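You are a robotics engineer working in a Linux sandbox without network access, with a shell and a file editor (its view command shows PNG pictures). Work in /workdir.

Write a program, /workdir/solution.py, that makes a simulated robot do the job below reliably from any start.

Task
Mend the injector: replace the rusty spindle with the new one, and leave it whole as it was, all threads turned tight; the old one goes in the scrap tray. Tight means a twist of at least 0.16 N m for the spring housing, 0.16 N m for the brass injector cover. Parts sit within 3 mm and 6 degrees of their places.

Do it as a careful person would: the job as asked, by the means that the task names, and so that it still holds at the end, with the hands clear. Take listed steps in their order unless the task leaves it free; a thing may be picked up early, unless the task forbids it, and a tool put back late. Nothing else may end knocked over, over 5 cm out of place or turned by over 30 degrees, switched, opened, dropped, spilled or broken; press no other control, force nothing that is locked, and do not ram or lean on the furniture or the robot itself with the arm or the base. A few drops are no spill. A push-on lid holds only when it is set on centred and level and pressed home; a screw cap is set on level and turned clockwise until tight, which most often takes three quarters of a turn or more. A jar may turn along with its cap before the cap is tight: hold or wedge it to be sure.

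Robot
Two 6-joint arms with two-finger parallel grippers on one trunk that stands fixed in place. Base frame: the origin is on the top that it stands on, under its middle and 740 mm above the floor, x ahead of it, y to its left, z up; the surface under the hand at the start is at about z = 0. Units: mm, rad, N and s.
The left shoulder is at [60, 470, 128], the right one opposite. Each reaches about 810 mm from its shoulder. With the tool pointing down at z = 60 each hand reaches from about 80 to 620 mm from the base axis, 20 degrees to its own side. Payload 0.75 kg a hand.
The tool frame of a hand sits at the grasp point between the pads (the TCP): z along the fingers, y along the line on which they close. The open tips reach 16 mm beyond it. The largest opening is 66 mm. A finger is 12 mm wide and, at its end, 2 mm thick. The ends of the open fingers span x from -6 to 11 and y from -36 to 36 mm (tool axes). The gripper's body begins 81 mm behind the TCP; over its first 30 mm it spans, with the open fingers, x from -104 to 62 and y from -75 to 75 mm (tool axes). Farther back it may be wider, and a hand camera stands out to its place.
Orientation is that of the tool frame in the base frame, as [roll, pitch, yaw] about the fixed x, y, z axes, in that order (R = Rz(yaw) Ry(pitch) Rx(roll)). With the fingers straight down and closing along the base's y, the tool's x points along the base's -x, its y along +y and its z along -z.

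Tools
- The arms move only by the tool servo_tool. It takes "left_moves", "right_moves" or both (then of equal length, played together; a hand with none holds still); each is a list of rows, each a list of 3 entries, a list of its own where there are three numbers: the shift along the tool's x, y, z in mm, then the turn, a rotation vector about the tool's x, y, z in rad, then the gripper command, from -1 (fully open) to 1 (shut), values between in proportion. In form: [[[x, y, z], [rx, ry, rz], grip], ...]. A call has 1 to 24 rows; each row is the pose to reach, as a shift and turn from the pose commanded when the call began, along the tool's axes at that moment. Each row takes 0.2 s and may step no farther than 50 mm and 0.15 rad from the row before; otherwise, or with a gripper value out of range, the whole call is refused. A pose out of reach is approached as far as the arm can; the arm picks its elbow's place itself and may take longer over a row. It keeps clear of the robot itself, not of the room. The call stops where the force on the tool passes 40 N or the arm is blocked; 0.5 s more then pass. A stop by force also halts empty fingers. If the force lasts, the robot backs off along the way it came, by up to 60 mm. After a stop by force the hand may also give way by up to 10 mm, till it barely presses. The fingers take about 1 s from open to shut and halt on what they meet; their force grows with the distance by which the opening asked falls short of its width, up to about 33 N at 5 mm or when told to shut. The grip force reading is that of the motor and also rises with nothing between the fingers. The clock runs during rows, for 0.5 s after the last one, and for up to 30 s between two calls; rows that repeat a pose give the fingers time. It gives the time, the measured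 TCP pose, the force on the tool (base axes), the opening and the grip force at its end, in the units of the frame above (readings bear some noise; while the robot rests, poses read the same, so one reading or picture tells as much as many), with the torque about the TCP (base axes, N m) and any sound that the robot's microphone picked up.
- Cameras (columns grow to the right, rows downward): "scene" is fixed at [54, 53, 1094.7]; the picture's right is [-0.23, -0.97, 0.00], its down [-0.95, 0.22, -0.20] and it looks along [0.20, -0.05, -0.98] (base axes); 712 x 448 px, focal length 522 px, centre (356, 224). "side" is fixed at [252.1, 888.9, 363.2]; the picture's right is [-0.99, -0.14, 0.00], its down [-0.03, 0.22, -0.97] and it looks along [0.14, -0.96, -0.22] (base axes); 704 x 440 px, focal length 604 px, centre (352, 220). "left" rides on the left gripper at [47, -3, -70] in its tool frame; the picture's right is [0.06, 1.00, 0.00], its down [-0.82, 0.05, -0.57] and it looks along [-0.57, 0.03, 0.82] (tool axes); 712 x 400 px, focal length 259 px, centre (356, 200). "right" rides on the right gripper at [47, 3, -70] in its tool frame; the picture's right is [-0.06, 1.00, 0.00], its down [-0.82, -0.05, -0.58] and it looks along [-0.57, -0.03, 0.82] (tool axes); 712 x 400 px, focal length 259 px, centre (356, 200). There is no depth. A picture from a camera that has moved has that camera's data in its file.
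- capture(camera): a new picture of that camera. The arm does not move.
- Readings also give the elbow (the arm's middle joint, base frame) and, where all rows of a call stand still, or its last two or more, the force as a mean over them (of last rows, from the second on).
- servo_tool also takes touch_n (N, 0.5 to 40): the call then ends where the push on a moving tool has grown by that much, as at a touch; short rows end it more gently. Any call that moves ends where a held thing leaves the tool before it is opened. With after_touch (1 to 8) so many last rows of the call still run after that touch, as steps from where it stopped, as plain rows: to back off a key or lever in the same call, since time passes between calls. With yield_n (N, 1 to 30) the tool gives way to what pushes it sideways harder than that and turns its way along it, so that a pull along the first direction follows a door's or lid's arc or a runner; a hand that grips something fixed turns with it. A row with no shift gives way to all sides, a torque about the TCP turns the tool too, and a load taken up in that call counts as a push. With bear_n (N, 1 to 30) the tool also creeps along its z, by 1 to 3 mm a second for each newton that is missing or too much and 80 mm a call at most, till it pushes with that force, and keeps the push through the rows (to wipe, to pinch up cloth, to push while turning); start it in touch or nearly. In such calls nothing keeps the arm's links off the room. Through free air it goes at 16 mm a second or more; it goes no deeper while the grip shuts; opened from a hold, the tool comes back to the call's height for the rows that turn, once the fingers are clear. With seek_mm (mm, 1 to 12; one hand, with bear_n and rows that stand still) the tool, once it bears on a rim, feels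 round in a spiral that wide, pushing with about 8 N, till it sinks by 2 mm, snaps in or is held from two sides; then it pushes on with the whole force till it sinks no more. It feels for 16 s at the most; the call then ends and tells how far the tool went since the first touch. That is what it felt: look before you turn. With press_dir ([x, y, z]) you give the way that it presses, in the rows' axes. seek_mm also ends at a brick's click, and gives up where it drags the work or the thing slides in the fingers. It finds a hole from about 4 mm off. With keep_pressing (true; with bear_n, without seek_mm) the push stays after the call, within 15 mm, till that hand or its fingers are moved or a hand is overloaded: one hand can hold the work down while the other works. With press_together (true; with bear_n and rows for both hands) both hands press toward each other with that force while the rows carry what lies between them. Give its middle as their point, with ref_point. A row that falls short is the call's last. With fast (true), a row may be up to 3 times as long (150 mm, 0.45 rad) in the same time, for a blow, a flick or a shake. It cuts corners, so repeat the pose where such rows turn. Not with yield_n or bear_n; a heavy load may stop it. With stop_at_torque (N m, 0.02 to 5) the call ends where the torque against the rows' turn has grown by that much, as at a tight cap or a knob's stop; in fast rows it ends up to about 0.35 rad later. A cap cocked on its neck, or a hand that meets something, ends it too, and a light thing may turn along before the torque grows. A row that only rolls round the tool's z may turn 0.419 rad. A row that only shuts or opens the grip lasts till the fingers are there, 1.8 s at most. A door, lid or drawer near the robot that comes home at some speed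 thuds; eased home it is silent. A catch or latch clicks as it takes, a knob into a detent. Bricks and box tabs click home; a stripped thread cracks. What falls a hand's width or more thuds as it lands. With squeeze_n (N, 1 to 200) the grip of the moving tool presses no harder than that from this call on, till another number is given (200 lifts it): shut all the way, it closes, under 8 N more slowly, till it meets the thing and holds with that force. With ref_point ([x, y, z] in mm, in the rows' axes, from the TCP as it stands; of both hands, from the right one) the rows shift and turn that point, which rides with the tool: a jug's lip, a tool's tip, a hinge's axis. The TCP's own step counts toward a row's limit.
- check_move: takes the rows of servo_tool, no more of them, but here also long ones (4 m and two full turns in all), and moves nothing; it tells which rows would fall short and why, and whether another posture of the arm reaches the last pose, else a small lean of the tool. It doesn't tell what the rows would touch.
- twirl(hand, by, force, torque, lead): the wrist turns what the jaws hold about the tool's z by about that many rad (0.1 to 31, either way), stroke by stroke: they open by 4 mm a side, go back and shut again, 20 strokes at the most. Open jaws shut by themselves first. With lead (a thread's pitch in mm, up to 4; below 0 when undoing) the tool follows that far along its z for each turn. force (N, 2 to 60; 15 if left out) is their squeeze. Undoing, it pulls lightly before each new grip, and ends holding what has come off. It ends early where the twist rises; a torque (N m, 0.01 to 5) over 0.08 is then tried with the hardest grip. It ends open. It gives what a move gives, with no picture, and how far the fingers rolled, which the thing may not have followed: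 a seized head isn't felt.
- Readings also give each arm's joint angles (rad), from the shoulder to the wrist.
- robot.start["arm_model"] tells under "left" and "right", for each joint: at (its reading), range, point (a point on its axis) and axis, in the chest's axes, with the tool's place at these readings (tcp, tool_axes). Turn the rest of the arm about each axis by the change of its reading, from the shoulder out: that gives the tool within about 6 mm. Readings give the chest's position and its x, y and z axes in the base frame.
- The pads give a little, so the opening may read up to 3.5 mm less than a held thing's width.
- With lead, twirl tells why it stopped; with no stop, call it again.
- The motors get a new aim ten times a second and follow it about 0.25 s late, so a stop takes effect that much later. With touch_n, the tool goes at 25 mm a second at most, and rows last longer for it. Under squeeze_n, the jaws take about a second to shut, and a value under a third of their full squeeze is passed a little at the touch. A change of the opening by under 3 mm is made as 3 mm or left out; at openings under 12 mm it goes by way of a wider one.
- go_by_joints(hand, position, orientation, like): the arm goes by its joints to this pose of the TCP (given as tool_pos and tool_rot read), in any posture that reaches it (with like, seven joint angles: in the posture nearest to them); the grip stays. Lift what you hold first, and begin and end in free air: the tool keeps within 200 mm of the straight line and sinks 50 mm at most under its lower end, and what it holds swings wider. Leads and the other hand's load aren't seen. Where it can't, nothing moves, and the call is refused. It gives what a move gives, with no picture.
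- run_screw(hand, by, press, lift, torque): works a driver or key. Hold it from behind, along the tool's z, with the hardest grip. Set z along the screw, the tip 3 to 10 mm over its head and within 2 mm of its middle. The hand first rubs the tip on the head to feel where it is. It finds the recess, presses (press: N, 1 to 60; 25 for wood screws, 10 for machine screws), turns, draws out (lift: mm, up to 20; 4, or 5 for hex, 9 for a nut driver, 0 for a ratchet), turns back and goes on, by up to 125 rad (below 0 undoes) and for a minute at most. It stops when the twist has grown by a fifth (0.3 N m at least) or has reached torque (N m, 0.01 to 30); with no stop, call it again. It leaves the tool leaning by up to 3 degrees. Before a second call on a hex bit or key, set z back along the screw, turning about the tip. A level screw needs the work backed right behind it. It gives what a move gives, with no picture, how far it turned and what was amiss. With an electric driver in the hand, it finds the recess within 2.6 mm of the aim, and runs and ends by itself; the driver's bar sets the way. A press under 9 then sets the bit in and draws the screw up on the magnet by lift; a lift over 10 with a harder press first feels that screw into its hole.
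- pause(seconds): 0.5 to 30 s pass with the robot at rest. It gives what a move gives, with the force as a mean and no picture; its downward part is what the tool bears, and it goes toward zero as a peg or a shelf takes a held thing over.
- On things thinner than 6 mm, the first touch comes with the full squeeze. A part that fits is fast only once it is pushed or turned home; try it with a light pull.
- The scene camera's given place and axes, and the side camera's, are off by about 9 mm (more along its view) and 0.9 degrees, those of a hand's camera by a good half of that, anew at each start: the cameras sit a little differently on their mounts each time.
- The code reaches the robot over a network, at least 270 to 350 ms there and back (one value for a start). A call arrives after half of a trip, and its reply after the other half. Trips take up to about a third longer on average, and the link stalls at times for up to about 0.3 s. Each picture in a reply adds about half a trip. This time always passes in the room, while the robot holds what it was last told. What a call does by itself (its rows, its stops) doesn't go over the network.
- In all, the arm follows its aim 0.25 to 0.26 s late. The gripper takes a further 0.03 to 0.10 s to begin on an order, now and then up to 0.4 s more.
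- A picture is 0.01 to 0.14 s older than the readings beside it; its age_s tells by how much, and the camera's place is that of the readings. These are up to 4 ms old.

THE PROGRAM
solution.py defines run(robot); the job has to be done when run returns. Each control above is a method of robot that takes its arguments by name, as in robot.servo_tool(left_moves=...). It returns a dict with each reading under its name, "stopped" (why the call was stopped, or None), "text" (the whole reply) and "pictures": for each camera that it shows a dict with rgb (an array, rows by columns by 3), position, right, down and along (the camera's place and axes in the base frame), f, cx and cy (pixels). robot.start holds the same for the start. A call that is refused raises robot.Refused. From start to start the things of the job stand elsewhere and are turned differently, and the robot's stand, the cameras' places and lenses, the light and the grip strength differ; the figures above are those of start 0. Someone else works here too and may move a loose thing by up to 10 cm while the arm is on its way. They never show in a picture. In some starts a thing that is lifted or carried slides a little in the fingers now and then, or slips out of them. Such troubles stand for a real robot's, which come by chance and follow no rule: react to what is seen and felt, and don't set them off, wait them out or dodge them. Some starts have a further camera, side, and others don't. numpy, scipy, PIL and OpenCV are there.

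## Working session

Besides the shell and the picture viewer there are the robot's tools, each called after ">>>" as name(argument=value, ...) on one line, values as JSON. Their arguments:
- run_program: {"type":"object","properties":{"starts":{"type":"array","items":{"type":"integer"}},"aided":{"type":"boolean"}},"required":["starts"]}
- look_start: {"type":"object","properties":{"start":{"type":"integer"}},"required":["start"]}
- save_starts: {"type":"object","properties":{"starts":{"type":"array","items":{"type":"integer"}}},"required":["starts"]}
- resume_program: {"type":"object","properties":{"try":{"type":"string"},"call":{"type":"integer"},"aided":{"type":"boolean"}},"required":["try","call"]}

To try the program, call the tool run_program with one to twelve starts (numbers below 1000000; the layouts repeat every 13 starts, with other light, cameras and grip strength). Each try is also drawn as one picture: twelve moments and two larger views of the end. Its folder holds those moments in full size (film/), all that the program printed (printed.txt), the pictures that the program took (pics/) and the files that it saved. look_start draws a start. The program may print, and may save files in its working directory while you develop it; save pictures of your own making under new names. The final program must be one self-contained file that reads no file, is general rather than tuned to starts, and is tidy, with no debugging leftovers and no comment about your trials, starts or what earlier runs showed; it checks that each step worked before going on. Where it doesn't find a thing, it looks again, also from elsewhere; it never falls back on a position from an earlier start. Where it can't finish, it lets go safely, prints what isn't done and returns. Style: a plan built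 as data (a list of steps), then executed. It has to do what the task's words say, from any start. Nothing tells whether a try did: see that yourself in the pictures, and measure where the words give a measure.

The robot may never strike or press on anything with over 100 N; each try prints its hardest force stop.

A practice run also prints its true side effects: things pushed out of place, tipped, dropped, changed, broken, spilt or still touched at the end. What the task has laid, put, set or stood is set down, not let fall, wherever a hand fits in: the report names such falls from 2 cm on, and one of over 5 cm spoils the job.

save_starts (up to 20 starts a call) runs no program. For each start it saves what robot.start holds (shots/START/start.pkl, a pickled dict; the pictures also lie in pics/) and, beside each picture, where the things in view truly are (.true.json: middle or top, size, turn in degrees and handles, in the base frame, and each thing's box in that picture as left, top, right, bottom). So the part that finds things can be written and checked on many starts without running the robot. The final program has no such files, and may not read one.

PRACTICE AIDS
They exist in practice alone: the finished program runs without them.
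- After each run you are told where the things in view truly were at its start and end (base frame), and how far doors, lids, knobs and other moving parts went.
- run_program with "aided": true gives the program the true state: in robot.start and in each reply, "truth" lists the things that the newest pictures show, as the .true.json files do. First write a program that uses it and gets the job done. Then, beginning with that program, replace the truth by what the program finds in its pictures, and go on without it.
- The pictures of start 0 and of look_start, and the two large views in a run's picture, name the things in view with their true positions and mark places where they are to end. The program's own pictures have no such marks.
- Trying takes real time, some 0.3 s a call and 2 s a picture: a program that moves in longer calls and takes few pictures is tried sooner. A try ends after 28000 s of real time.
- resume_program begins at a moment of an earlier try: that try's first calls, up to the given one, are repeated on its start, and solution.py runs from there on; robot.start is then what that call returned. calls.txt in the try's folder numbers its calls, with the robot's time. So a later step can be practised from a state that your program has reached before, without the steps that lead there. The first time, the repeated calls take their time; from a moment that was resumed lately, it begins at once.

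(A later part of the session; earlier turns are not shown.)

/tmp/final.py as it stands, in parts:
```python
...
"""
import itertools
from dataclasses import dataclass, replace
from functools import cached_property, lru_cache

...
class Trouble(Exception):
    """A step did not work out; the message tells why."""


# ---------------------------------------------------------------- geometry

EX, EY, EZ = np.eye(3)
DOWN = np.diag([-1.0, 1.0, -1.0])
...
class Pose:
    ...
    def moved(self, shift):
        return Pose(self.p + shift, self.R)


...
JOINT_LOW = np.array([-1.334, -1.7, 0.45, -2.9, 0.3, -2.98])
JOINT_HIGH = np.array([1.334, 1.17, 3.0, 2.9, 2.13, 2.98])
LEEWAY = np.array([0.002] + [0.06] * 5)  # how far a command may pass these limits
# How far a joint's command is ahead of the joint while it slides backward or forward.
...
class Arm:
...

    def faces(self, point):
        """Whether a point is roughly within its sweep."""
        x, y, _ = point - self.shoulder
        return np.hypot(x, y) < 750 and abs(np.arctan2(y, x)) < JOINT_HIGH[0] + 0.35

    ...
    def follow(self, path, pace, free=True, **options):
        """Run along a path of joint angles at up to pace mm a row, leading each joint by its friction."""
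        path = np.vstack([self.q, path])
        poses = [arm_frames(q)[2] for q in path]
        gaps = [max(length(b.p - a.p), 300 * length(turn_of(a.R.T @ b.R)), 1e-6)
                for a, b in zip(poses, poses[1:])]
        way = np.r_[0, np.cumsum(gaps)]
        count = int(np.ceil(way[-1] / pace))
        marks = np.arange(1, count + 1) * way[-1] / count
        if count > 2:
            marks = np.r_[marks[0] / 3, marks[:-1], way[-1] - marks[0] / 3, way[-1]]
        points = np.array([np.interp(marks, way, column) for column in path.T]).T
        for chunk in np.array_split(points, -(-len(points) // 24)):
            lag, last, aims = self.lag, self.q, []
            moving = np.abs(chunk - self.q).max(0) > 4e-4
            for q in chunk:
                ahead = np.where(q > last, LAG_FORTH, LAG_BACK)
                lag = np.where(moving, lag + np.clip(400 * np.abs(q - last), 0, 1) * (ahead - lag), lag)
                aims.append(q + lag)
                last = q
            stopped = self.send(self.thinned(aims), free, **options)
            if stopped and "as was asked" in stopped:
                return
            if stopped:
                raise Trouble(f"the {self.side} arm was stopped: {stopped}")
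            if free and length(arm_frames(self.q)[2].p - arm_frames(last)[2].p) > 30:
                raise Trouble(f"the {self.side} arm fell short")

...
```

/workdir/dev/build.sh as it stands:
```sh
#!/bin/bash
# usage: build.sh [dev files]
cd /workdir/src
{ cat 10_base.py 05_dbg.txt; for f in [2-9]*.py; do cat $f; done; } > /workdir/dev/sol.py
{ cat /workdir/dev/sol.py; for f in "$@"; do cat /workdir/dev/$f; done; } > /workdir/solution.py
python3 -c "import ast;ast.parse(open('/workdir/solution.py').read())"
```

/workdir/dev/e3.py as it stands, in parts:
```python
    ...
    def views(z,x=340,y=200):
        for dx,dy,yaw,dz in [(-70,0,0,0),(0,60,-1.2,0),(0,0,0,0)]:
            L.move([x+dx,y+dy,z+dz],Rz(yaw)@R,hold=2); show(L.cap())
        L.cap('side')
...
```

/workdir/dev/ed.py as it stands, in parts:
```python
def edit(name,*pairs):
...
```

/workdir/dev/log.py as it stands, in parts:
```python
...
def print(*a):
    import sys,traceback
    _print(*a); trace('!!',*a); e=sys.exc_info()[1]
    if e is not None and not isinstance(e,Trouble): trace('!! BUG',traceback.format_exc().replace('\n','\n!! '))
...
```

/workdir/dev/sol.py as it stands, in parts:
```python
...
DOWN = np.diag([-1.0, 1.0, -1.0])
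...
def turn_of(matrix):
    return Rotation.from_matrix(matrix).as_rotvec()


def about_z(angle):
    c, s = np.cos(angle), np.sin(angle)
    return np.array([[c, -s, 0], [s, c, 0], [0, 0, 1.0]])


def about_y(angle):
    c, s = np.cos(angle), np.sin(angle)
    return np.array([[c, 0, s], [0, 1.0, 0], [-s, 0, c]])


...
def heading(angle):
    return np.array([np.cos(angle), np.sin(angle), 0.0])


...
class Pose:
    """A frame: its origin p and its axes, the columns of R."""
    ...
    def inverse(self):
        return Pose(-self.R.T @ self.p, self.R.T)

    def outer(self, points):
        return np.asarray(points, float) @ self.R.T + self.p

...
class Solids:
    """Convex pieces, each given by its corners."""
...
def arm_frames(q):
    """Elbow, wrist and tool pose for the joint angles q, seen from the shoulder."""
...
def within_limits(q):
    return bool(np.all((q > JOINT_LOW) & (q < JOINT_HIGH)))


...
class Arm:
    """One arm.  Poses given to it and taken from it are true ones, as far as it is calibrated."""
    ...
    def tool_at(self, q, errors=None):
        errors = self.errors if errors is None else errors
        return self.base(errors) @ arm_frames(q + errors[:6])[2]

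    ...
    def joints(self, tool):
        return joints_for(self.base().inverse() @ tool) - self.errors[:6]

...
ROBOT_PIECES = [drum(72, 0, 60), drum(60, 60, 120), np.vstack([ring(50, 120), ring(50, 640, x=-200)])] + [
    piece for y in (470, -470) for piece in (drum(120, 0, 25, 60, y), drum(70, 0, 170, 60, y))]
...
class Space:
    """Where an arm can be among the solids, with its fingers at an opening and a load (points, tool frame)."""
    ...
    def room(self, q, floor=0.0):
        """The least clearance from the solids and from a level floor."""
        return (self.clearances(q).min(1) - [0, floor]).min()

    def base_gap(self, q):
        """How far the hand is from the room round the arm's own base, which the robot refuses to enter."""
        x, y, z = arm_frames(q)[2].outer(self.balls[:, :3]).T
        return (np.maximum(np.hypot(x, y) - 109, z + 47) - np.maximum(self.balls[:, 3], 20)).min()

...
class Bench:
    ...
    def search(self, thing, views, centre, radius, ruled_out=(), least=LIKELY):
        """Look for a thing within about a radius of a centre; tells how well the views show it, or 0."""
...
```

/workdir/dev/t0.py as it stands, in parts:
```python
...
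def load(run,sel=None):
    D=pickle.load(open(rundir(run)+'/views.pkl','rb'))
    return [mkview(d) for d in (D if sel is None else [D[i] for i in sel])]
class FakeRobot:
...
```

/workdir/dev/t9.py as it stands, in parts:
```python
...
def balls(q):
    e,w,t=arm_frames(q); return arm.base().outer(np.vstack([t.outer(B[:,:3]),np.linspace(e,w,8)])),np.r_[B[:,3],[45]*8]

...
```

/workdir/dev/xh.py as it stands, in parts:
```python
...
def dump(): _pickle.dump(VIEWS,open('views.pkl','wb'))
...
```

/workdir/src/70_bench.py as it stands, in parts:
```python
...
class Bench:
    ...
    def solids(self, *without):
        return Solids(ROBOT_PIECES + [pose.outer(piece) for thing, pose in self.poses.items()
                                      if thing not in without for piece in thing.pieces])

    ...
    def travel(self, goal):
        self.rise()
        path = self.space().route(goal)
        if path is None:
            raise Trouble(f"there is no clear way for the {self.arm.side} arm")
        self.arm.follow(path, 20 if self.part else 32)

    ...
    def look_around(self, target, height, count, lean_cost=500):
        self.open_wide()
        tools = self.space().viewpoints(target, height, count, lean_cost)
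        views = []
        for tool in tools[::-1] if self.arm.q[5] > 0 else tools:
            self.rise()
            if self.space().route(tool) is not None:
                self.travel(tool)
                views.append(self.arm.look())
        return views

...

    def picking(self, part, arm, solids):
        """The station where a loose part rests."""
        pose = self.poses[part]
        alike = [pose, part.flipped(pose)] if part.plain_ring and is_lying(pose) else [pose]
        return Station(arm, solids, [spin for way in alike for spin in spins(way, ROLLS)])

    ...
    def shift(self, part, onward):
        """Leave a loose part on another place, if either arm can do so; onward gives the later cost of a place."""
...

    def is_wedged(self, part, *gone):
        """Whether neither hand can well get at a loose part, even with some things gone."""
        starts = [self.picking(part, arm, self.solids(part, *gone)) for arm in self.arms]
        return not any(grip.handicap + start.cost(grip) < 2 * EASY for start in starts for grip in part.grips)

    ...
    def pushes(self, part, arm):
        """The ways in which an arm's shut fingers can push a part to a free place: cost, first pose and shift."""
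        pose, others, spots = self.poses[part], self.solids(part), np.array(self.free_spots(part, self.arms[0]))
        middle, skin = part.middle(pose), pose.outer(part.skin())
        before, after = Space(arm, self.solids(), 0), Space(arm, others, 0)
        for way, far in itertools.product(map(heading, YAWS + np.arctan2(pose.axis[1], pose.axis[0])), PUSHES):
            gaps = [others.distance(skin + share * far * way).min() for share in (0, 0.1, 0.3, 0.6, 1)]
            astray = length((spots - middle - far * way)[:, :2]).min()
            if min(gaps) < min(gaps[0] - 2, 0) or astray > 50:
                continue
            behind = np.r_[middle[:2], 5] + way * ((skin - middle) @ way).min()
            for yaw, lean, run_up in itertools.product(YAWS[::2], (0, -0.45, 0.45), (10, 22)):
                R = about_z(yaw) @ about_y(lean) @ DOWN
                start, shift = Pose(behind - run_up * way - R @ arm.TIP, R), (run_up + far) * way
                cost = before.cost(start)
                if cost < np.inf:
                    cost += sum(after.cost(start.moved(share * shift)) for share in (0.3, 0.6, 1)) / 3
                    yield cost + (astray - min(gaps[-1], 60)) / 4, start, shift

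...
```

```bash
cd /workdir/dev; cat > probe5.py <<'EOF'

def run(robot):
    arm=Arm(robot,'left'); rng=np.random.default_rng(int(abs(robot.start['pictures']['scene']['position'][0])*1e3)); out=[]
    origin=arm_frames(arm.q)[2].inverse(); sp=Space(arm,Solids(ROBOT_PIECES),66)
    while len(out)<1500:
        r=rng.uniform(120,330) if rng.random()<0.65 else rng.uniform(330,620); a=rng.uniform(-1.5,1.5); z=rng.uniform(10,280)
        if r>330: a=rng.uniform(-1.6,-1.0)
        R=about_z(rng.uniform(0,6.28))@about_y(rng.choice([0,0,0.45,-0.45,0.9,-0.9]))@DOWN
        tool=Pose(np.r_[arm.shoulder[:2]+r*heading(a)[:2],z],R)
        q=arm.joints(tool)
        if not within_limits(q) or sp.room(q)<2 or sp.base_gap(q)<-2: continue
        q1=np.array([np.clip(q[0],-0.6,0.6),0,1.3,q[3],1.6,q[5]])
        path=np.vstack([np.linspace(arm.q,q1,9)[1:],np.linspace(q1,q,17)[1:]])
        poses=[origin@arm_frames(p)[2] for p in path]
        rows=[[p.p.tolist(),turn_of(p.R).tolist(),-1] for p in poses]
        try: t=robot.check_move(left_moves=rows)['text']
        except Exception as e: t='REFUSED %s'%e
        out.append((path,t))
    _pickle.dump(out,open('probe.pkl','wb'))
EOF
./build.sh probe5.py
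```

```text
(no output)
```

>>> run_program(starts=[130,131], aided=true)

```text
start 130: the program ran to its end; ended at 552 s after 1500 calls; force stops 0; side effects: none; picture: runs/044_start130/film.png
truly, at the start (base frame, mm): new spindle middle [286.0, 129.0, 38.0], turned 158.0 degrees; brass injector cover middle [340.0, 200.0, 114.0], turned -90.0 degrees; scrap tray top [430.0, -20.0, 4.0], turned -90.0 degrees; steel wear strip middle [163.0, 680.0, 6.0], turned -102.0 degrees
truly, at the end (base frame, mm): new spindle middle [286.0, 129.0, 38.0], turned 158.0 degrees; brass injector cover middle [340.0, 200.0, 114.0], turned -90.0 degrees; scrap tray top [430.0, -20.0, 4.0], turned -90.0 degrees; steel wear strip middle [163.0, 680.0, 6.0], turned -102.0 degrees

start 131: the program ran to its end; ended at 539 s after 1500 calls; force stops 0; side effects: none; picture: runs/044_start131/film.png
truly, at the start (base frame, mm): new spindle middle [268.0, 126.0, 38.0], turned -62.0 degrees; brass injector cover middle [240.0, 200.0, 114.0], turned -90.0 degrees; scrap tray top [330.0, -20.0, 4.0], turned -90.0 degrees; leaflet middle [450.0, 304.0, 133.0], turned -76.0 degrees; steel wear strip middle [63.0, 680.0, 6.0], turned -102.0 degrees; carton middle [626.0, 730.0, 23.0], turned -85.0 degrees; wax tin middle [627.0, -411.0, 23.0], turned -83.0 degrees
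truly, at the end (base frame, mm): new spindle middle [268.0, 126.0, 38.0], turned -62.0 degrees; brass injector cover middle [240.0, 200.0, 114.0], turned -90.0 degrees; scrap tray top [330.0, -20.0, 4.0], turned -90.0 degrees; leaflet middle [450.0, 304.0, 133.0], turned -76.0 degrees; steel wear strip middle [63.0, 680.0, 6.0], turned -102.0 degrees; carton middle [626.0, 730.0, 23.0], turned -85.0 degrees
```

```bash
cd /workdir/dev; cat > t43.py <<'EOF'
from t0 import *
import re,collections
O=[o for s in (130,131) for o in pickle.load(open(f'/workdir/runs/044_start{s}/probe.pkl','rb'))]
arm=Arm(FakeRobot(),'left'); sp=Space(arm,Solids(ROBOT_PIECES),66)
C=collections.Counter(); rows=[]
for path,t in O:
    m=re.search(r'\(row (\d+): ([^;]*);',t)
    if not m: C[t[:40]]+=1; continue
    k=int(m.group(1))-1; q=path[k]
    if k<8: C['early '+m.group(2)]+=1; continue
    C[m.group(2)]+=1
    tool=arm.tool_at(q); B=tool.outer(sp.balls[:,:3])
    rows.append((m.group(2),q,tool.p,tool.outer([-85,0,-140]),round(sp.room(q)),round(sp.base_gap(q)),k))
print(C)
for why in set(r[0] for r in rows):
    R=sorted([r for r in rows if r[0]==why],key=lambda r:r[1][0]); print(why,len(R))
    for r in R[::max(1,len(R)//45)]: print('  ',*r[1:])
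EOF
python3 t43.py
```

```text
Counter({'every row is in reach': 2579, 'early joint 6 at its end (1 is at the shoulder)': 169, "the arm would meet the robot's body": 129, 'joint 6 at its end (1 is at the shoulder)': 101, 'joint 5 at its end (1 is at the shoulder)': 7, 'early joint 5 at its end (1 is at the shoulder)': 7, 'early the arm is stretched': 3, 'the arm is stretched': 2, "the arm can't take that pose from this posture": 2, 'joint 5, 6 at its end (1 is at the shoulder)': 1})
the arm would meet the robot's body 129
   [-1.13  0.79  0.84 -0.83  1.82  1.94] [145.27 -41.16 152.73] [197.26 -30.75 307.69] 50 335 21
   [ 1.14 -0.17  1.59  0.    1.71  1.52] [187.29 748.11 281.43] [265.27 714.45 421.47] 112 163 22
   [ 1.14 -0.35  2.02 -0.18  1.72 -0.42] [176.95 639.59 209.89] [169.58 762.32 318.1 ] 102 90 19
   [ 1.15 -0.42  2.05 -0.06  1.12  0.13] [196.65 746.39 225.6 ] [208.05 767.39 387.63] 107 150 19
   [ 1.15 -0.45  2.21  0.    1.32 -1.71] [154.8  679.96 168.96] [ 69.63 695.7  307.97] 71 63 19
   [ 1.15 -0.35  1.74  0.    1.72  1.87] [164.36 701.35 285.23] [226.62 641.56 424.42] 110 167 21
   [ 1.15 -0.11  1.67  0.    1.56 -0.89] [195.95 772.31 238.66] [155.49 844.1  380.21] 111 159 21
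   [ 1.15 -0.2   1.94  0.05  1.84  0.12] [136.1  664.12 201.79] [206.41 782.21 290.88] 110 85 23
   [ 1.15 -0.61  2.1  -0.35  1.94 -0.92] [167.52 552.12 253.24] [111.64 677.68 342.33] 67 136 23
   [ 1.15 -0.05  2.03 -0.23  1.96  2.88] [170.34 615.5  175.19] [174.78 661.74 332.25] 84 57 22
   [ 1.15 -0.14  2.02  0.    1.26  0.52] [183.21 746.48 142.91] [251.81 796.68 282.91] 112 129 23
   [ 1.15 -0.73  2.07 -0.41  1.61 -2.03] [202.41 593.13 281.86] [ 64.75 595.08 370.58] 84 165 21
   [ 1.15  0.03  1.83 -0.24  1.62 -0.54] [221.25 716.82 157.04] [197.84 849.22 250.57] 107 132 22
   [ 1.16 -0.5   2.43 -0.9   1.44 -1.22] [270.91 562.52 190.11] [131.05 645.27 210.55] 44 79 23
   [ 1.16 -0.08  1.86 -0.51  1.98 -0.64] [229.36 632.23 229.03] [195.88 788.33 265.58] 111 113 21
   [ 1.16 -0.11  1.79  0.    1.45 -1.85] [191.67 768.71 202.38] [106.63 778.47 342.01] 111 143 22
   [ 1.16 -0.11  1.73  0.    1.52 -0.51] [191.06 767.86 217.59] [183.07 852.49 357.59] 111 158 23
   [ 1.16 -0.19  1.9   0.    1.41 -0.45] [181.51 746.42 191.47] [177.69 829.42 332.61] 112 136 22
   [1.16 0.46 1.47 0.1  1.89 0.11] [179.79 791.16 108.27] [260.04 923.3  162.35] 70 193 20
   [ 1.16 -0.15  2.    0.    1.29 -0.12] [181.2  746.34 151.76] [206.1  827.62 291.76] 112 133 23
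   [ 1.16 -0.53  2.05 -0.39  1.86  2.1 ] [186.9  579.65 251.01] [195.29 566.45 414.05] 64 132 23
   [1.16 0.07 2.03 0.   1.01 0.74] [198.97 787.36  71.89] [275.03 817.77 213.71] 54 159 21
   [ 1.16 -0.3   2.11 -0.94  1.35 -1.37] [314.13 658.96 238.23] [160.98 713.99 256.72] 111 128 21
   [ 1.16 -0.19  2.16  0.    1.12 -1.35] [174.89 733.28 116.23] [103.98 777.94 256.95] 98 104 20
   [1.16 0.4  1.49 0.11 2.07 0.13] [166.16 762.81 151.04] [248.61 900.7  182.85] 77 160 22
   [ 1.16 -0.89  2.36  0.07  1.23 -0.16] [122.83 648.04 214.1 ] [126.76 663.18 377.14] 66 95 23
   [ 1.16 -0.12  1.55  0.    1.67 -1.11] [191.13 772.17 275.36] [133.63 831.16 416.92] 111 164 20
   [1.16 0.05 1.89 0.27 1.46 0.55] [134.11 772.31 129.29] [248.81 831.17 230.32] 106 145 20
   [ 1.16 -0.15  2.47 -0.76  1.4  -0.64] [248.96 564.47 101.  ] [152.3  694.45 125.25] 55 30 22
   [ 1.16 -0.42  2.34  0.    1.17  0.02] [148.6  674.76 122.21] [180.92 746.38 265.91] 78 74 20
   [1.16 0.32 1.74 0.11 1.43 0.21] [177.42 795.93  67.25] [257.69 897.76 167.31] 50 195 21
   [ 1.17 -0.62  2.09  0.    1.63  0.6 ] [131.98 637.1  238.52] [201.18 676.82 381.55] 79 120 20
   [ 1.17 -0.53  2.43 -0.97  1.05 -1.55] [288.7  639.18 196.54] [126.2  637.99 216.98] 66 89 23
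   [ 1.17 -0.14  2.3  -0.63  1.56  2.53] [239.59 588.23 132.7 ] [207.31 622.66 289.54] 74 44 21
   [ 1.17 -0.46  1.89  0.    1.7   1.77] [145.86 671.15 266.4 ] [214.9  620.8  406.13] 105 148 22
   [ 1.17 -0.27  1.73  0.    1.65 -0.79] [170.51 729.22 267.63] [136.53 803.92 409.37] 111 149 21
   [ 1.17 -0.67  2.12  0.    1.66  2.21] [124.68 621.69 236.31] [166.07 544.52 374.72] 62 118 21
   [ 1.17 -0.08  1.64  0.    1.53 -0.5 ] [194.41 787.63 234.54] [183.45 866.29 377.78] 111 175 20
   [ 1.17 -0.45  2.27 -0.44  1.13  1.23] [230.34 675.44 171.21] [244.99 676.2  334.34] 92 88 22
   [ 1.17  0.4   1.9  -0.31  1.7   2.84] [214.43 678.93  57.98] [214.16 735.76 211.59] 41 99 23
   [ 1.17 -0.41  2.04  0.    1.48 -0.42] [153.66 692.69 209.17] [150.43 773.75 351.45] 100 93 21
   [ 1.18 -0.11  1.76  0.    1.49  2.67] [185.43 769.7  208.28] [191.56 684.92 348.28] 111 149 23
   [ 1.18 -0.66  1.96  0.    1.81 -0.61] [120.63 614.73 282.08] [100.53 693.77 424.11] 91 164 21
   [ 1.18 -0.32  2.13  0.    1.31 -0.39] [159.05 707.22 160.38] [158.61 790.26 301.55] 110 95 22
   [ 1.18  0.4   1.7  -0.3   1.68  2.85] [235.51 737.22  76.08] [223.83 763.93 237.24] 55 163 20
   [ 1.18 -0.33  1.89  0.    1.58 -1.31] [159.37 708.57 235.14] [ 91.86 760.21 375.14] 110 118 23
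   [ 1.18 -0.11  2.29 -0.61  1.66  2.5 ] [228.06 578.17 137.78] [204.9  630.07 291.39] 69 33 23
   [ 1.18 -0.34  2.39 -0.95  1.33  2.17] [287.44 605.54 170.45] [226.89 618.11 322.11] 82 73 20
   [ 1.18  0.08  2.05 -0.62  1.69 -0.68] [255.11 640.57 138.78] [186.96 788.1  159.22] 104 91 23
   [ 1.18 -0.37  1.92  0.    1.56 -0.79] [156.92 703.96 236.68] [122.27 778.36 378.42] 109 118 21
   [ 1.18 -0.03  2.38  0.65  0.49  1.99] [136.24 802.91  41.11] [170.57 667.33 126.33] 24 76 22
   [ 1.18 -0.69  2.24 -0.35  1.31  0.91] [201.39 638.73 222.62] [216.49 644.09 385.61] 84 103 21
   [ 1.18 -0.39  2.14  0.    1.34 -1.54] [154.08 697.77 175.04] [ 74.12 726.73 315.01] 86 78 20
   [ 1.18  0.05  2.01 -0.31  1.72 -0.31] [200.22 653.63 130.37] [195.85 809.32 181.04] 88 68 20
   [ 1.18 -0.18  2.27  0.52  0.8  -1.16] [118.12 798.39 107.79] [115.17 808.62 271.22] 89 119 21
   [ 1.18 -0.42  2.07 -0.79  1.9   2.02] [242.78 562.94 274.12] [206.8  602.97 428.8 ] 95 155 22
   [ 1.18  0.09  2.1  -0.91  1.33  2.31] [314.57 689.   121.91] [261.17 710.83 275.19] 101 130 21
   [ 1.18 -0.28  2.06  0.    1.32  0.33] [163.95 725.27 170.66] [217.53 783.27 314.15] 111 113 20
   [ 1.19 -0.03  2.37  0.65  0.69  1.56] [103.87 782.29  40.04] [192.71 677.44 129.13] 24 92 23
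   [ 1.19 -0.08  2.16  0.    1.04  0.02] [172.87 748.04  84.82] [205.59 824.18 226.09] 68 118 22
   [1.19 0.06 2.15 0.41 1.19 0.77] [ 95.99 754.28  63.48] [229.9  779.17 154.44] 46 105 22
   [ 1.19 -0.22  2.11 -0.1   1.65  2.92] [154.11 647.51 156.73] [149.29 625.61 318.97] 91 54 22
   [ 1.19 -0.13  1.57  0.    1.68  2.9 ] [180.56 768.72 274.8 ] [166.73 680.72 412.25] 112 176 21
   [ 1.19 -0.5   2.49 -0.53  0.95  1.33] [222.72 653.71 121.67] [230.75 653.56 285.25] 69 57 20
   [ 1.19  0.47  1.69 -0.46  1.65  2.7 ] [262.97 739.93  61.17] [243.3  776.54 219.6 ] 41 174 21
joint 5, 6 at its end (1 is at the shoulder) 1
   [-0.88  0.38  0.93 -0.38  1.89  2.17] [288.62  86.08 277.7 ] [252.5  113.6  435.07] 80 258 16
the arm is stretched 2
   [-1.2   0.47  1.18  0.89  1.21  1.75] [393.38   9.56 224.28] [230.76  14.25 243.16] 70 331 21
   [-1.    0.19  1.37  0.81  1.17  2.  ] [440.95 127.   291.8 ] [278.64 126.82 313.72] 98 253 16
the arm can't take that pose from this posture 2
   [-1.19 -0.03  2.44  1.54  0.86  0.76] [324.86 216.58 105.8 ] [161.41 226.46 102.43] 55 96 21
   [ 1.01 -0.18  2.32 -1.66  0.78 -1.01] [383.12 720.35 208.67] [224.29 700.2  174.17] 103 125 19
joint 6 at its end (1 is at the shoulder) 101
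   [-1.33  0.25  1.73  0.    1.16  1.81] [156.74  73.57  83.11] [ 71.74  73.84 223.11] 29 212 23
   [-1.18 -0.05  1.67  0.    1.51  1.98] [190.56 149.24 217.59] [104.79 153.45 357.06] 110 161 22
   [-1.15  0.19  1.57  0.    1.38  2.01] [228.52  95.14 154.28] [143.54  96.91 294.28] 97 216 23
   [-1.09  0.07  1.56  0.    1.45  2.1 ] [242.9  122.08 204.15] [154.08 133.13 341.32] 105 193 19
   [-1.07 -0.48  1.89  0.    1.66  2.07] [167.49 273.19 272.  ] [ 77.49 282.76 408.5 ] 104 152 18
   [-1.06 -0.03  1.87  0.47  1.09  1.91] [319.98 171.34 174.28] [179.35 173.41 258.19] 109 166 19
   [-1.04  0.08  1.9   0.59  0.94  1.81] [347.79 161.4  134.41] [201.63 162.55 208.3 ] 105 186 18
   [-0.99  0.24  1.6  -0.38  1.53  2.21] [204.37 114.22 144.63] [185.99 118.52 307.32] 93 204 22
   [-0.98 -0.28  1.84  0.    1.56  2.19] [216.28 237.75 237.49] [128.97 243.55 375.94] 111 122 21
   [-0.97 -0.52  1.87  0.    1.77  2.2 ] [173.21 304.84 285.45] [ 85.86 310.39 423.88] 101 167 21
   [-0.96  0.02  1.62  0.    1.4   2.19] [281.45 152.44 207.62] [188.17 165.28 341.63] 107 191 16
   [-0.94  0.42  1.15  0.    1.49  2.23] [351.29  70.92 182.01] [258.99  83.51 316.72] 76 279 17
   [-0.92  0.31  1.08  0.    1.62  2.23] [345.68  97.58 252.45] [249.43 112.89 384.08] 87 256 14
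   [-0.9   0.17  1.43  0.4   1.27  2.2 ] [405.49 151.34 225.29] [266.01 152.12 311.13] 99 226 14
   [-0.9   0.45  1.31 -0.36  1.5   2.29] [289.37  67.13 128.24] [257.72  88.51 287.51] 71 272 18
   [-0.88  0.2   1.18  0.    1.66  2.27] [334.79 135.6  270.25] [240.62 147.66 403.7 ] 97 244 16
   [-0.86 -0.29  1.97  0.37  1.18  2.21] [324.51 266.66 220.8 ] [186.58 268.34 309.12] 111 145 18
   [-0.84  0.1   1.29  0.31  1.48  2.35] [395.77 184.92 292.13] [261.58 187.32 386.01] 103 247 13
   [-0.84  0.17  1.16  0.    1.68  2.31] [346.28 152.06 288.31] [248.95 166.28 419.26] 99 238 14
   [-0.83  0.18  1.33  0.    1.47  2.32] [360.87 142.24 235.08] [260.76 159.58 363.55] 98 235 12
   [-0.83 -0.39  2.02  0.    1.42  2.32] [235.49 279.96 210.41] [142.07 289.55 344.59] 107 101 17
   [-0.78  0.31  1.08 -0.32  1.72  2.32] [335.88 110.66 258.72] [281.43 147.03 408.85] 87 259 13
   [-0.77  0.05  1.53  0.    1.41  2.39] [350.99 186.69 222.55] [251.43 202.88 351.59] 106 207 13
   [-0.76  0.18  1.34 -0.64  1.71  2.34] [261.4  113.51 266.87] [254.52 173.21 419.23] 98 221 13
   [-0.75  0.02  1.49 -0.63  1.79  2.32] [223.66 159.12 285.74] [222.76 210.91 441.11] 107 182 14
   [-0.74  0.19  1.31 -0.63  1.79  2.32] [264.38 127.19 270.65] [262.81 178.76 426.09] 97 214 14
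   [-0.73  0.09  1.34  0.32  1.44  2.43] [425.06 224.04 279.99] [291.51 218.96 374.67] 104 245 10
   [-0.69  0.08  1.23  0.    1.62  2.47] [380.45 205.42 303.38] [273.96 224.78 426.3 ] 104 231 9
   [-0.68 -0.02  1.38  0.46  1.47  2.55] [430.23 286.48 323.99] [286.6  271.73 401.33] 109 240 9
   [-0.67  0.11  1.23  0.    1.59  2.5 ] [394.7  206.91 292.73] [287.82 226.31 415.31] 103 237 9
   [-0.66  0.12  1.22 -0.28  1.64  2.46] [356.39 171.19 299.76] [277.54 217.21 435.74] 102 231 9
   [-0.64  0.04  1.28  0.    1.59  2.51] [385.96 225.57 305.17] [277.22 244.36 426.2 ] 106 228 8
   [-0.63 -0.01  1.34  0.    1.59  2.53] [375.54 237.68 307.12] [266.67 257.19 427.92] 109 218 8
   [-0.63  0.02  1.33  0.    1.57  2.54] [385.38 234.51 299.92] [276.4  254.38 420.56] 107 223 8
   [-0.56 -0.5   2.33  0.81  0.68  2.15] [384.68 375.89 219.33] [222.16 374.35 239.56] 75 110 19
   [-0.33 -0.45  1.94  0.15  1.27  2.8 ] [350.92 399.93 264.45] [217.45 398.73 359.36] 106 157 19
   [ 0.47 -0.37  2.2  -0.25  0.94 -2.56] [355.95 573.79 173.34] [219.55 575.65 263.97] 77 128 21
   [ 0.61 -0.47  1.88 -0.49  1.25 -2.49] [358.   570.02 315.14] [204.51 581.64 371.12] 104 200 14
   [ 0.63 -0.03  1.36  0.    1.58 -2.53] [372.14 699.18 306.13] [263.27 679.58 426.91] 109 218 8
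   [ 0.64  0.    1.36  0.    1.55 -2.52] [380.03 708.28 295.88] [271.25 689.11 416.81] 108 218 8
   [ 0.69 -0.06  1.59  0.    1.46 -2.45] [347.   707.51 245.68] [246.35 694.27 374.21] 110 185 13
   [ 0.71 -0.04  1.48  0.33  1.57 -2.42] [298.43 759.74 282.78] [229.88 711.66 423.55] 110 197 10
   [ 0.74  0.01  1.7   0.36  1.44 -2.45] [278.82 764.61 198.29] [229.02 725.49 349.34] 108 173 14
   [ 0.77  0.01  1.57  0.    1.39 -2.37] [344.01 746.87 225.29] [243.05 731.19 353.3 ] 108 205 12
   [ 0.8  -0.3   1.64 -0.31  1.53 -2.39] [321.21 650.26 318.04] [187.92 652.87 413.19] 111 202 12
   [ 0.88 -0.28  1.82  0.    1.46 -2.27] [253.08 701.58 243.01] [156.27 687.27 374.34] 111 139 14
   [ 0.9  -0.3   1.74 -0.69  1.28 -2.19] [366.97 660.32 332.72] [207.49 668.74 369.09] 111 222 14
   [ 0.93 -0.31  1.97 -0.39  1.21 -2.16] [308.39 682.11 227.25] [169.83 678.87 314.52] 111 143 17
   [ 0.95 -0.37  2.19 -0.41  1.08 -2.05] [285.75 662.48 175.18] [148.31 662.29 264.27] 96 102 23
   [ 1.   -0.45  2.08  0.    1.44 -2.15] [187.58 670.2  207.11] [ 97.   659.96 343.18] 98 87 18
   [ 1.08 -0.49  1.94  0.    1.68 -2.06] [160.26 655.36 255.04] [ 75.26 655.46 395.04] 95 137 23
joint 5 at its end (1 is at the shoulder) 7
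   [-0.99  0.59  0.84 -0.38  1.75  2.14] [278.1    9.72 199.8 ] [243.71  37.95 357.42] 53 313 16
   [-0.97 -0.02  1.59  0.8   1.13  2.02] [414.45 179.79 303.53] [252.15 182.33 325.38] 109 198 16
   [-0.95  0.66  0.92 -0.75  1.79  2.12] [232.53  -2.65 182.73] [264.07  32.81 339.49] 44 316 17
   [-0.83 -0.09  1.65  0.79  1.15  2.16] [435.72 251.14 309.29] [274.27 240.03 334.45] 111 204 13
   [-0.73  0.12  1.27 -0.62  1.69  2.31] [276.51 118.43 312.82] [248.38 190.3  457.28] 102 229 10
   [-0.71  0.17  1.22 -0.6   1.69  2.36] [297.95 116.71 303.65] [265.72 187.86 447.61] 99 234 10
   [-0.64  0.13  1.23 -0.57  1.66  2.41] [323.22 138.74 311.9 ] [275.98 211.72 450.71] 101 231 9
```

```bash
cd /workdir/dev; cat >> t43.py <<'EOF'
print('XXXX')
for r in rows:
    if 'body' in r[0] and r[1][0]<1.145: print(*r[1:])
ok=np.array([p[-1] for p,t in O if t.startswith('every')]); print(np.sort(ok[:,0])[-12:])
EOF
python3 t43.py | sed -n '/XXXX/,$p'; grep -n "within_limits\|JOINT_HIGH\|JOINT_LOW" ../src/*.py; sed -n 20,60p ../runs/042_start136/log.txt | cut -c1-200
```

```text
XXXX
[ 1.14 -0.51  2.25  0.    1.34 -0.04] [148.5  663.64 167.93] [177.31 734.41 312.81] 66 73 19
[ 1.14 -0.17  1.59  0.    1.71  1.52] [187.29 748.11 281.43] [265.27 714.45 421.47] 112 163 22
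[ 1.14 -0.35  2.02 -0.18  1.72 -0.42] [176.95 639.59 209.89] [169.58 762.32 318.1 ] 102 90 19
[ 0.87  0.1   1.61  0.7   1.86 -2.22] [164.67 785.61 240.68] [206.18 767.28 398.05] 103 161 20
[-1.13  0.79  0.84 -0.83  1.82  1.94] [145.27 -41.16 152.73] [197.26 -30.75 307.69] 50 335 21
[1.13 1.14 1.14 1.14 1.14 1.14 1.15 1.15 1.15 1.15 1.15 1.15]
../src/30_arm.py:6:JOINT_LOW = np.array([-1.334, -1.7, 0.45, -2.9, 0.3, -2.98])
../src/30_arm.py:7:JOINT_HIGH = np.array([1.334, 1.17, 3.0, 2.9, 2.13, 2.98])
../src/30_arm.py:39:def within_limits(q):
../src/30_arm.py:40:    return bool(np.all((q > JOINT_LOW) & (q < JOINT_HIGH)))
../src/30_arm.py:99:        return np.hypot(x, y) < 750 and abs(np.arctan2(y, x)) < JOINT_HIGH[0] + 0.35
../src/30_arm.py:124:        aims = np.clip(aims, JOINT_LOW - LEEWAY, JOINT_HIGH + LEEWAY)
../src/60_space.py:66:        tightness = np.maximum(0.3 - np.minimum(q - JOINT_LOW, JOINT_HIGH - q), 0).sum()
../src/60_space.py:74:            if not within_limits(postures[-1]):
../src/60_space.py:85:        leeway = np.minimum(postures - JOINT_LOW, JOINT_HIGH - postures).min()
../src/60_space.py:95:            if rise and not within_limits(q):
../src/60_space.py:117:        return best if within_limits(end) else None
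../src/60_space.py:127:            if near and within_limits(q) and self.room(q, TRAVEL_FLOOR) > TRAVEL_ROOM - 2:
../src/70_bench.py:363:        usable = (gaps > 28) & (reach > 180) & (reach < REACH) & (np.abs(np.arctan2(y, x)) < JOINT_HIGH[0] - 0.04)
../src/80_job.py:77:        tool = next((tool for tool in tools if within_limits(arm.joints(tool) * [1.002, 1, 1, 1, 1, 1])), None)
   [view 11]
   [view 12]
   [view 13]
   [view 14]
   [view 15]
   [view 16]
   [view 17]
   [view 18]
   [view 19]
   [view 20]
calibrate 184 9755 0.32 [  0.05   3.77   1.46 -24.25   2.99  38.93   6.35   1.8    2.01  -2.59  -3.76   8.31  -2.42  -3.77   0.     0.  ]
refit leaflet [547.98 177.74   0.15] [ 0.19 -0.23  0.08] 0.86 1084
refit scrap tray [311.34  47.52   0.22] [0.37 0.06 1.34] 0.86 2027
refit brass injector cover [237.05 197.03  74.58] [ 0.26 -0.39 -0.09] 0.76 3528
refit injector [236.88 197.03   0.7 ] [ 0.15 -0.22  0.68] 0.71 4042
refit spindle block [131.38  -0.16   0.49] [ 0.33 -0.27 -0.14] 0.88 1381
search new spindle [([88.0, -141.0, 9.0], 0.39, 0.38), ([442.0, 307.0, 9.0], 0.39, 0.38), ([90.0, -141.0, 10.0], 0.58, 0.57)]
== lay the new spindle ready 0 90.80
relay new spindle left [366.73 160.21  16.27] [ 0.    0.99 -0.16] 54.01
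   [view 21]
   [view 22]
   [view 23]
refit new spindle [  69.56 -109.43   15.81] [1.18 1.33 0.68] 0.71 977
notice leaflet 0.00 0
notice scrap tray 0.00 0
notice spindle block 0.88 41
notice new spindle 0.71 977
  way left 14.00 24.13 [-1.33  0.98  0.79 -0.62  1.39  2.87]
   [view 24]
refit new spindle [  69.25 -109.85   15.82] [-0.3  -0.42  0.01] 0.78 254
   ~moved 149.80 new spindle [96.0, -139.0, 10.0] -> [86.0, -147.0, 10.0] 99 tool [  84.74 -123.53   28.53]
   [view 25]
refit new spindle [  74.79 -108.16   15.79] [ 5.53  1.68 -0.03] 0.15 222
!! Trouble in the step 'lay the new spindle ready': the new spindle is no longer there
== lay the new spindle ready 1 149.80
   [view 26]
   [view 27]
   [view 28]
!! Trouble in the step 'lay the new spindle ready': the left arm fell short
== lay the new spindle ready 2 174.00
   [view 29]
```

```bash
cd /workdir; grep -a -B9 -A3 "passed its limit at" runs/042_start131/log.txt | cut -c1-200 | head -70; echo; grep -a -B9 -A3 "passed its limit at" runs/042_start139/log.txt | cut -c1-200 | head -30
```

```text
measure brass injector cover [-29.69   1.16  38.06] [-0.44 -0.12 -0.34] [0.83, 0.83, 0.74, 0.7, 0.85, 0.83] 85
   [view 220]
measure brass injector cover [-29.3    3.88  38.35] [-1.79  0.41 -1.4 ] [0.83, 0.83, 0.7, 0.79, 0.7, 0.83] 85
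   ~moved 1955.90 spring housing [198.0, 493.0, 18.0] -> [185.0, 490.0, 18.0] 90 tool [242.57 424.91  33.7 ]
   ~moved 1958.40 spring housing [185.0, 490.0, 18.0] -> [194.0, 492.0, 18.0] 90 tool [242.62 424.37  24.16]
down brass injector cover [-0.4   0.05  0.33] | true [  0. 243.  24.] tilt 90
   [view 221]
refit brass injector cover [245.27 471.67  23.97] [ 3.82 -1.1  -0.03] 0.82 34
   ~moved 1979.90 brass injector cover [239.0, 443.0, 23.0] -> [243.0, 445.0, 23.0] 90 tool [201.07 412.86  31.09]
   ~reply 1979.90 stopped in row 3 (left hand): the force on the tool passed its limit at 56 N (the readings are from after the stop); the commanded pose is now the measured one ['stops so far: 1, the
!! Trouble in the step 'wedge 5 brass injector cover': the left arm was stopped: stopped in row 3 (left hand): the force on the tool passed its limit at 56 N (the readings are from after the stop); th
== wedge 5 brass injector cover 1 1979.90
   [view 222]
   [view 223]
--
   [view 228]
measure brass injector cover [22.46  0.14 19.04] [-0.04 -0.63  0.06] [0.84, 0.84, 0.88, 0.84, 0.84, 0.84] 72
   [view 229]
measure brass injector cover [22.52  0.2  19.03] [-0.07  0.3   0.09] [0.85, 0.85, 0.88, 0.84, 0.86, 0.85] 73
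   ~reply 2044.90 stopped in row 8 (left hand): the force on the tool changed by as much as was asked; the commanded pose now lies on the row's line, as far along as the tool got ['stops so far: 1, th
down brass injector cover [ 0.05 -0.14  0.48] | true [ -2. 248.  24.] tilt 90
   [view 230]
refit brass injector cover [230.21 476.26  24.09] [ 0.02 -1.17  0.09] 0.69 169
   ~moved 2053.80 spring housing [195.0, 496.0, 18.0] -> [190.0, 498.0, 18.0] 90 tool [206.8  421.81 114.99]
   ~reply 2060.80 stopped in row 3 (left hand): the force on the tool passed its limit at 48 N (the readings are from after the stop); the commanded pose is now the measured one ['stops so far: 2, the
!! Trouble in the step 'wedge 5 brass injector cover': the left arm was stopped: stopped in row 3 (left hand): the force on the tool passed its limit at 48 N (the readings are from after the stop); th
== wedge 5 brass injector cover 2 2060.80
   ~moved 2063.60 brass injector cover [238.0, 448.0, 23.0] -> [243.0, 452.0, 23.0] 90 tool [203.   421.27  27.82]
   [view 231]
--
bias brass injector cover [-0.27  0.02  0.78] [-2.54  0.28 -0.01]
   [view 237]
measure brass injector cover [54.15  0.96 21.99] [-0.43  2.07  0.94] [0.69, 0.65, 0.69, 0.65, 0.69, 0.65] 80
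   [view 238]
measure brass injector cover [53.53  0.83 21.92] [ 0.05  0.41 -0.18] [0.68, 0.68, 0.67, 0.68, 0.6, 0.68] 79
down brass injector cover [ 0.53  0.18 -1.32] | true [ -3. 255.  24.] tilt 89
   [view 239]
refit brass injector cover [239.23 485.73  24.07] [-1.21  4.2   0.07] 0.73 171
   ~moved 2145.80 brass injector cover [237.0, 456.0, 23.0] -> [240.0, 458.0, 23.0] 90 tool [200.27 421.71  30.34]
   ~reply 2145.80 stopped in row 3 (left hand): the force on the tool passed its limit at 58 N (the readings are from after the stop); the commanded pose is now the measured one ['stops so far: 3, the
!! Trouble in the step 'wedge 5 brass injector cover': the left arm was stopped: stopped in row 3 (left hand): the force on the tool passed its limit at 58 N (the readings are from after the stop); th
== wedge 5 brass injector cover 3 2145.80
!! no wedge place brass injector cover leaflet
== cycle 5 brass injector cover 0 2152.10

   [view 219]
measure brass injector cover [60.86 -0.15 17.05] [-0.04 -0.13  0.16] [0.81, 0.81, 0.8, 0.81, 0.8, 0.81] 83
down brass injector cover [ 0.81  1.05 -0.48] | true [ 14. 241.  24.] tilt 90
   ~moved 1829.90 brass injector cover [254.0, 441.0, 24.0] -> [250.0, 440.0, 24.0] 90 tool [267.19 419.24  25.76]
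   ~moved 1833.50 brass injector cover [250.0, 440.0, 24.0] -> [246.0, 439.0, 23.0] 90 tool [266.21 419.01 116.46]
   [view 220]
refit brass injector cover [240.74 477.48  24.05] [-10.29  -2.82   0.05] 0.55 169
   ~force 1846.00 [-7.8, 1.6, 26.2] [220.42 435.69  33.14]
   ~moved 1847.30 brass injector cover [246.0, 439.0, 23.0] -> [249.0, 439.0, 24.0] 90 tool [218.41 435.95  29.66]
   ~reply 1847.30 stopped in row 3 (left hand): the force on the tool passed its limit at 51 N (the readings are from after the stop); the commanded pose is now the measured one ['stops so far: 1, the
!! Trouble in the step 'wedge 5 brass injector cover': the left arm was stopped: stopped in row 3 (left hand): the force on the tool passed its limit at 51 N (the readings are from after the stop); th
== wedge 5 brass injector cover 1 1847.30
   [view 221]
   [view 222]
```

```bash
cd /workdir; grep -a -n -A75 "^== cycle 2 spring housing 0" runs/042_start135/log.txt | grep -v "^[0-9]*-notice" | cut -c1-200; grep -a -n -B12 -A6 -m1 "is out of reach" runs/042_start135/log.txt | cut -c1-200
```

```text
438:== cycle 2 spring housing 0 1122.30
439-nudge spring housing left 23.14 [174.51 383.81  19.37] [-0.69 -0.72  0.02] [-36.81 -67.63   0.  ] [-0.36 -0.03  2.49  0.18  1.17  0.19]
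440-   [view 136]
441-   [view 137]
442-   [view 138]
443-refit spring housing [196.87 407.62  17.5 ] [ 0.31  0.63 -1.23] 0.67 626
453-   ~moved 1168.80 spring housing [169.0, 392.0, 18.0] -> [137.0, 336.0, 18.0] 90 tool [174.18 361.56  18.26]
454-   [view 139]
455-   [view 140]
456-   [view 141]
457-   [view 142]
466-search spring housing [([232.0, 167.0, 129.0], 0.49, 0.42), ([233.0, 168.0, 129.0], 0.49, 0.42), ([141.0, 329.0, 18.0], 0.68, 0.65)]
467-knurl 0.14 0.01
468-   [view 143]
469-   [view 144]
470-   [view 145]
471-   [view 146]
472-search spring housing [([141.0, 328.0, 19.0], 0.63, 0.6), ([141.0, 328.0, 19.0], 0.63, 0.6), ([141.0, 328.0, 19.0], 0.63, 0.6)]
473-knurl 0.32 0.02
474-relay spring housing left [258.79 338.88   0.  ] [0. 0. 1.] 37.42
475-   [view 147]
476-   [view 148]
477-   [view 149]
478-refit spring housing [165.39 348.99  16.49] [-0.38 -0.06 -1.42] 0.63 654
488-  way left 18.16 14.97 [-1.28  0.    2.42  0.26  1.24  1.23]
489-   [view 150]
490-refit spring housing [165.43 349.52  16.4 ] [ 0.04  0.53 -0.1 ] 0.70 173
491-   [view 151]
492-refit spring housing [165.35 349.71  16.27] [-0.08  0.19 -0.12] 0.68 166
493-closed spring housing 34.80 | true [-103.  135.   18.] tilt 90
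494-   [view 152]
495-measure spring housing [38.68 -0.27 24.11] [ 0.26 -0.94 -0.66] [0.7, 0.7, 0.7, 0.7, 0.7, 0.7] 128
496-bias spring housing [ 0.49 -0.03 -1.  ] [ 1.54  0.78 -0.51]
497-   ~reply 1293.20 stopped in row 7 (left hand): the held thing left the tool; the commanded pose is now the measured one ['stopped in row 7 (left hand): the held thing left the tool; the commanded
498-!! Trouble in the step 'cycle 2 spring housing': the left arm was stopped: stopped in row 7 (left hand): the held thing left the tool; the commanded pose is now the measured one
499-== cycle 2 spring housing 1 1293.20
500-   [view 153]
501-   [view 154]
502-   [view 155]
503-   [view 156]
512-search spring housing [([146.0, 349.0, 33.0], 0.29, 0.28), ([136.0, 339.0, 19.0], 0.68, 0.65), ([136.0, 339.0, 19.0], 0.68, 0.65)]
513-knurl 0.16 0.01
543-notice blue pressure spring 0.80 199
544-notice bronze spring collar 0.66 146
545-notice rusty spindle 0.61 401
546-notice brass injector cover 0.74 475
547-search spring housing [([64.0, 331.0, 19.0], 0.35, 0.34), ([75.0, 324.0, 19.0], 0.69, 0.67), ([75.0, 324.0, 18.0], 0.7, 0.67)]
548-knurl 0.11 0.01
549-   [view 168]
550-   [view 169]
551-   [view 170]
552-   [view 171]
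553-search spring housing [([75.0, 324.0, 18.0], 0.7, 0.67), ([75.0, 324.0, 18.0], 0.7, 0.67), ([75.0, 324.0, 18.0], 0.7, 0.67)]
554-knurl 0.27 0.01
555:!! Trouble in the step 'cycle 2 spring housing': the spring housing is out of reach
556-== cycle 2 spring housing 2 1455.40
557-   [view 172]
558-   [view 173]
559-   [view 174]
560-   [view 175]
561-notice leaflet 0.84 56
```

```bash
cd /workdir/dev; cat > e_tmp.py <<'EOF'
from ed import edit
edit('10_base.py','''    """A step did not work out; the message tells why."""
''','''    """A step did not work out; the message tells why."""


class FellShort(Trouble):
    """The robot did not let an arm go all the way."""
''','import itertools\n','import itertools\nfrom contextlib import suppress\n')
edit('30_arm.py','''def within_limits(q):
    return bool(np.all((q > JOINT_LOW) & (q < JOINT_HIGH)))


''','',
'LEEWAY = ','OUTWARD = 1.11  # how far the waist can turn away from the trunk\nLEEWAY = ',
'''    def faces(self, point):''','''    def allows(self, q):
        return np.all((q > JOINT_LOW) & (q < JOINT_HIGH)) and q[0] * np.sign(self.shoulder[1]) < OUTWARD

    def faces(self, point):''',
'raise Trouble(f"the {self.side} arm fell short")','raise FellShort(f"the {self.side} arm fell short")')
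edit('60_space.py','if not within_limits(postures[-1])','if not self.arm.allows(postures[-1])',
'if rise and not within_limits(q)','if rise and not self.arm.allows(q)','if within_limits(end)','if self.arm.allows(end)',
'near and within_limits(q)','near and self.arm.allows(q)')
edit('80_job.py','if within_limits(arm.joints(tool)','if arm.allows(arm.joints(tool)')
edit('70_bench.py','''                self.travel(tool)
                views.append''','''                with suppress(FellShort):
                    self.travel(tool)
                views.append''',
'''    def picking(self, part, arm, solids):
        """The station where a loose part rests."""
        pose = self.poses[part]
''','''    def picking(self, part, arm, solids, shift=0):
        """The station where a loose part rests, or would rest after a shift."""
        pose = self.poses[part].moved(shift)
''',
'''    def is_wedged(self, part, *gone):
        """Whether neither hand can well get at a loose part, even with some things gone."""
        starts = [self.picking(part, arm, self.solids(part, *gone)) for arm in self.arms]
''','''    def is_wedged(self, part, *gone, shift=0):
        """Whether neither hand can well get at a loose part, even with some things gone or after a shift."""
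        starts = [self.picking(part, arm, self.solids(part, *gone), shift) for arm in self.arms]
''',
'or astray > 50:','or astray > 50 or self.is_wedged(part, shift=far * way):')
EOF
python3 e_tmp.py; ./build.sh log.py; grep -n "within_limits" *.py | grep -v "^sol\|^probe" | head; python3 t40.py; python3 final.py /tmp/clean.py
```

```text
e_tmp.py:9:edit('30_arm.py','''def within_limits(q):
e_tmp.py:20:edit('60_space.py','if not within_limits(postures[-1])','if not self.arm.allows(postures[-1])',
e_tmp.py:21:'if rise and not within_limits(q)','if rise and not self.arm.allows(q)','if within_limits(end)','if self.arm.allows(end)',
e_tmp.py:22:'near and within_limits(q)','near and self.arm.allows(q)')
e_tmp.py:23:edit('80_job.py','if within_limits(arm.joints(tool)','if arm.allows(arm.joints(tool)')
x1.py:15:    q=arm.joints(goal); assert within_limits(q),q
x5.py:13:        while n<len(Q) and within_limits(Q[n]): n+=1
xh.py:17:    q=arm.joints(goal); assert within_limits(q),q
039_start115 [183.72 402.35  24.33] [-0.66 -0.75  0.02] wedged True 1.8402271270751953
28 4.812426805496216
   20.2 [207.56 450.63   5.  ] [-0.43  0.   -0.9 ] [-44.26 -89.67   0.  ] [-0.08 -0.02  2.47 -0.05  1.16 -0.04]
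   22.2 [212.87 461.39   5.  ] [-0.38 -0.22 -0.9 ] [ -49.58 -100.43    0.  ] [ 0.17 -0.03  2.49 -0.19  1.14 -0.23]
   24.9 [207.56 450.63   5.  ] [-0.38 -0.22 -0.9 ] [-44.26 -89.67   0.  ] [ 0.13 -0.05  2.51 -0.21  1.13 -0.26]
   35.3 [196.96 468.76   5.  ] [-0.38 -0.22 -0.9 ] [ -21.89 -109.84    0.  ] [ 0.21 -0.07  2.54 -0.17  1.13 -0.2 ]
041_start122 [183.91 396.32  19.39] [-0.72 -0.69  0.06] wedged True 1.712550163269043
8 1.0888242721557617
   29.5 [199.64 451.54   5.  ] [-0.38  0.22 -0.9 ] [-21.1  -74.05   0.  ] [-0.29 -0.05  2.52  0.22  1.16  0.24]
   37.6 [196.36 440.     5.  ] [-0.38  0.22 -0.9 ] [-17.82 -62.51   0.  ] [-0.34 -0.05  2.52  0.19  1.16  0.2 ]
   42.6 [199.64 451.54   5.  ] [-0.22  0.38 -0.9 ] [-21.1  -74.05   0.  ] [-0.48 -0.13  2.6   0.37  1.12 -2.68]
   inf [199.64 451.54   5.  ] [-0.38  0.22 -0.9 ] [-21.1  -74.05   0.  ] [-0.28 -0.07  2.54  0.22  1.16 -2.9 ]
041_start120 [166.28 348.51  10.4 ] [ 0.78  0.61 -0.16] wedged False 0.176408052444458
247 6.090980529785156
   4.5 [120.06 312.62   5.  ] [ 0.  0. -1.] [88.45 68.71  0.  ] [-1.23 -0.33  2.69  0.13  0.8   1.38]
   4.6 [120.06 312.62   5.  ] [ 0.  0. -1.] [88.45 68.71  0.  ] [-1.2  -0.33  2.69  0.13  0.8  -1.73]
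   4.9 [124.17 330.78   5.  ] [ 0.  0. -1.] [59.9  25.23  0.  ] [-1.13 -0.39  2.74  0.13  0.81 -1.66]
   5.5 [120.06 312.62   5.  ] [ 0.  0. -1.] [88.45 68.71  0.  ] [-1.23 -0.32  2.69  0.13  0.8   0.86]
unused def run
1955 lines
```

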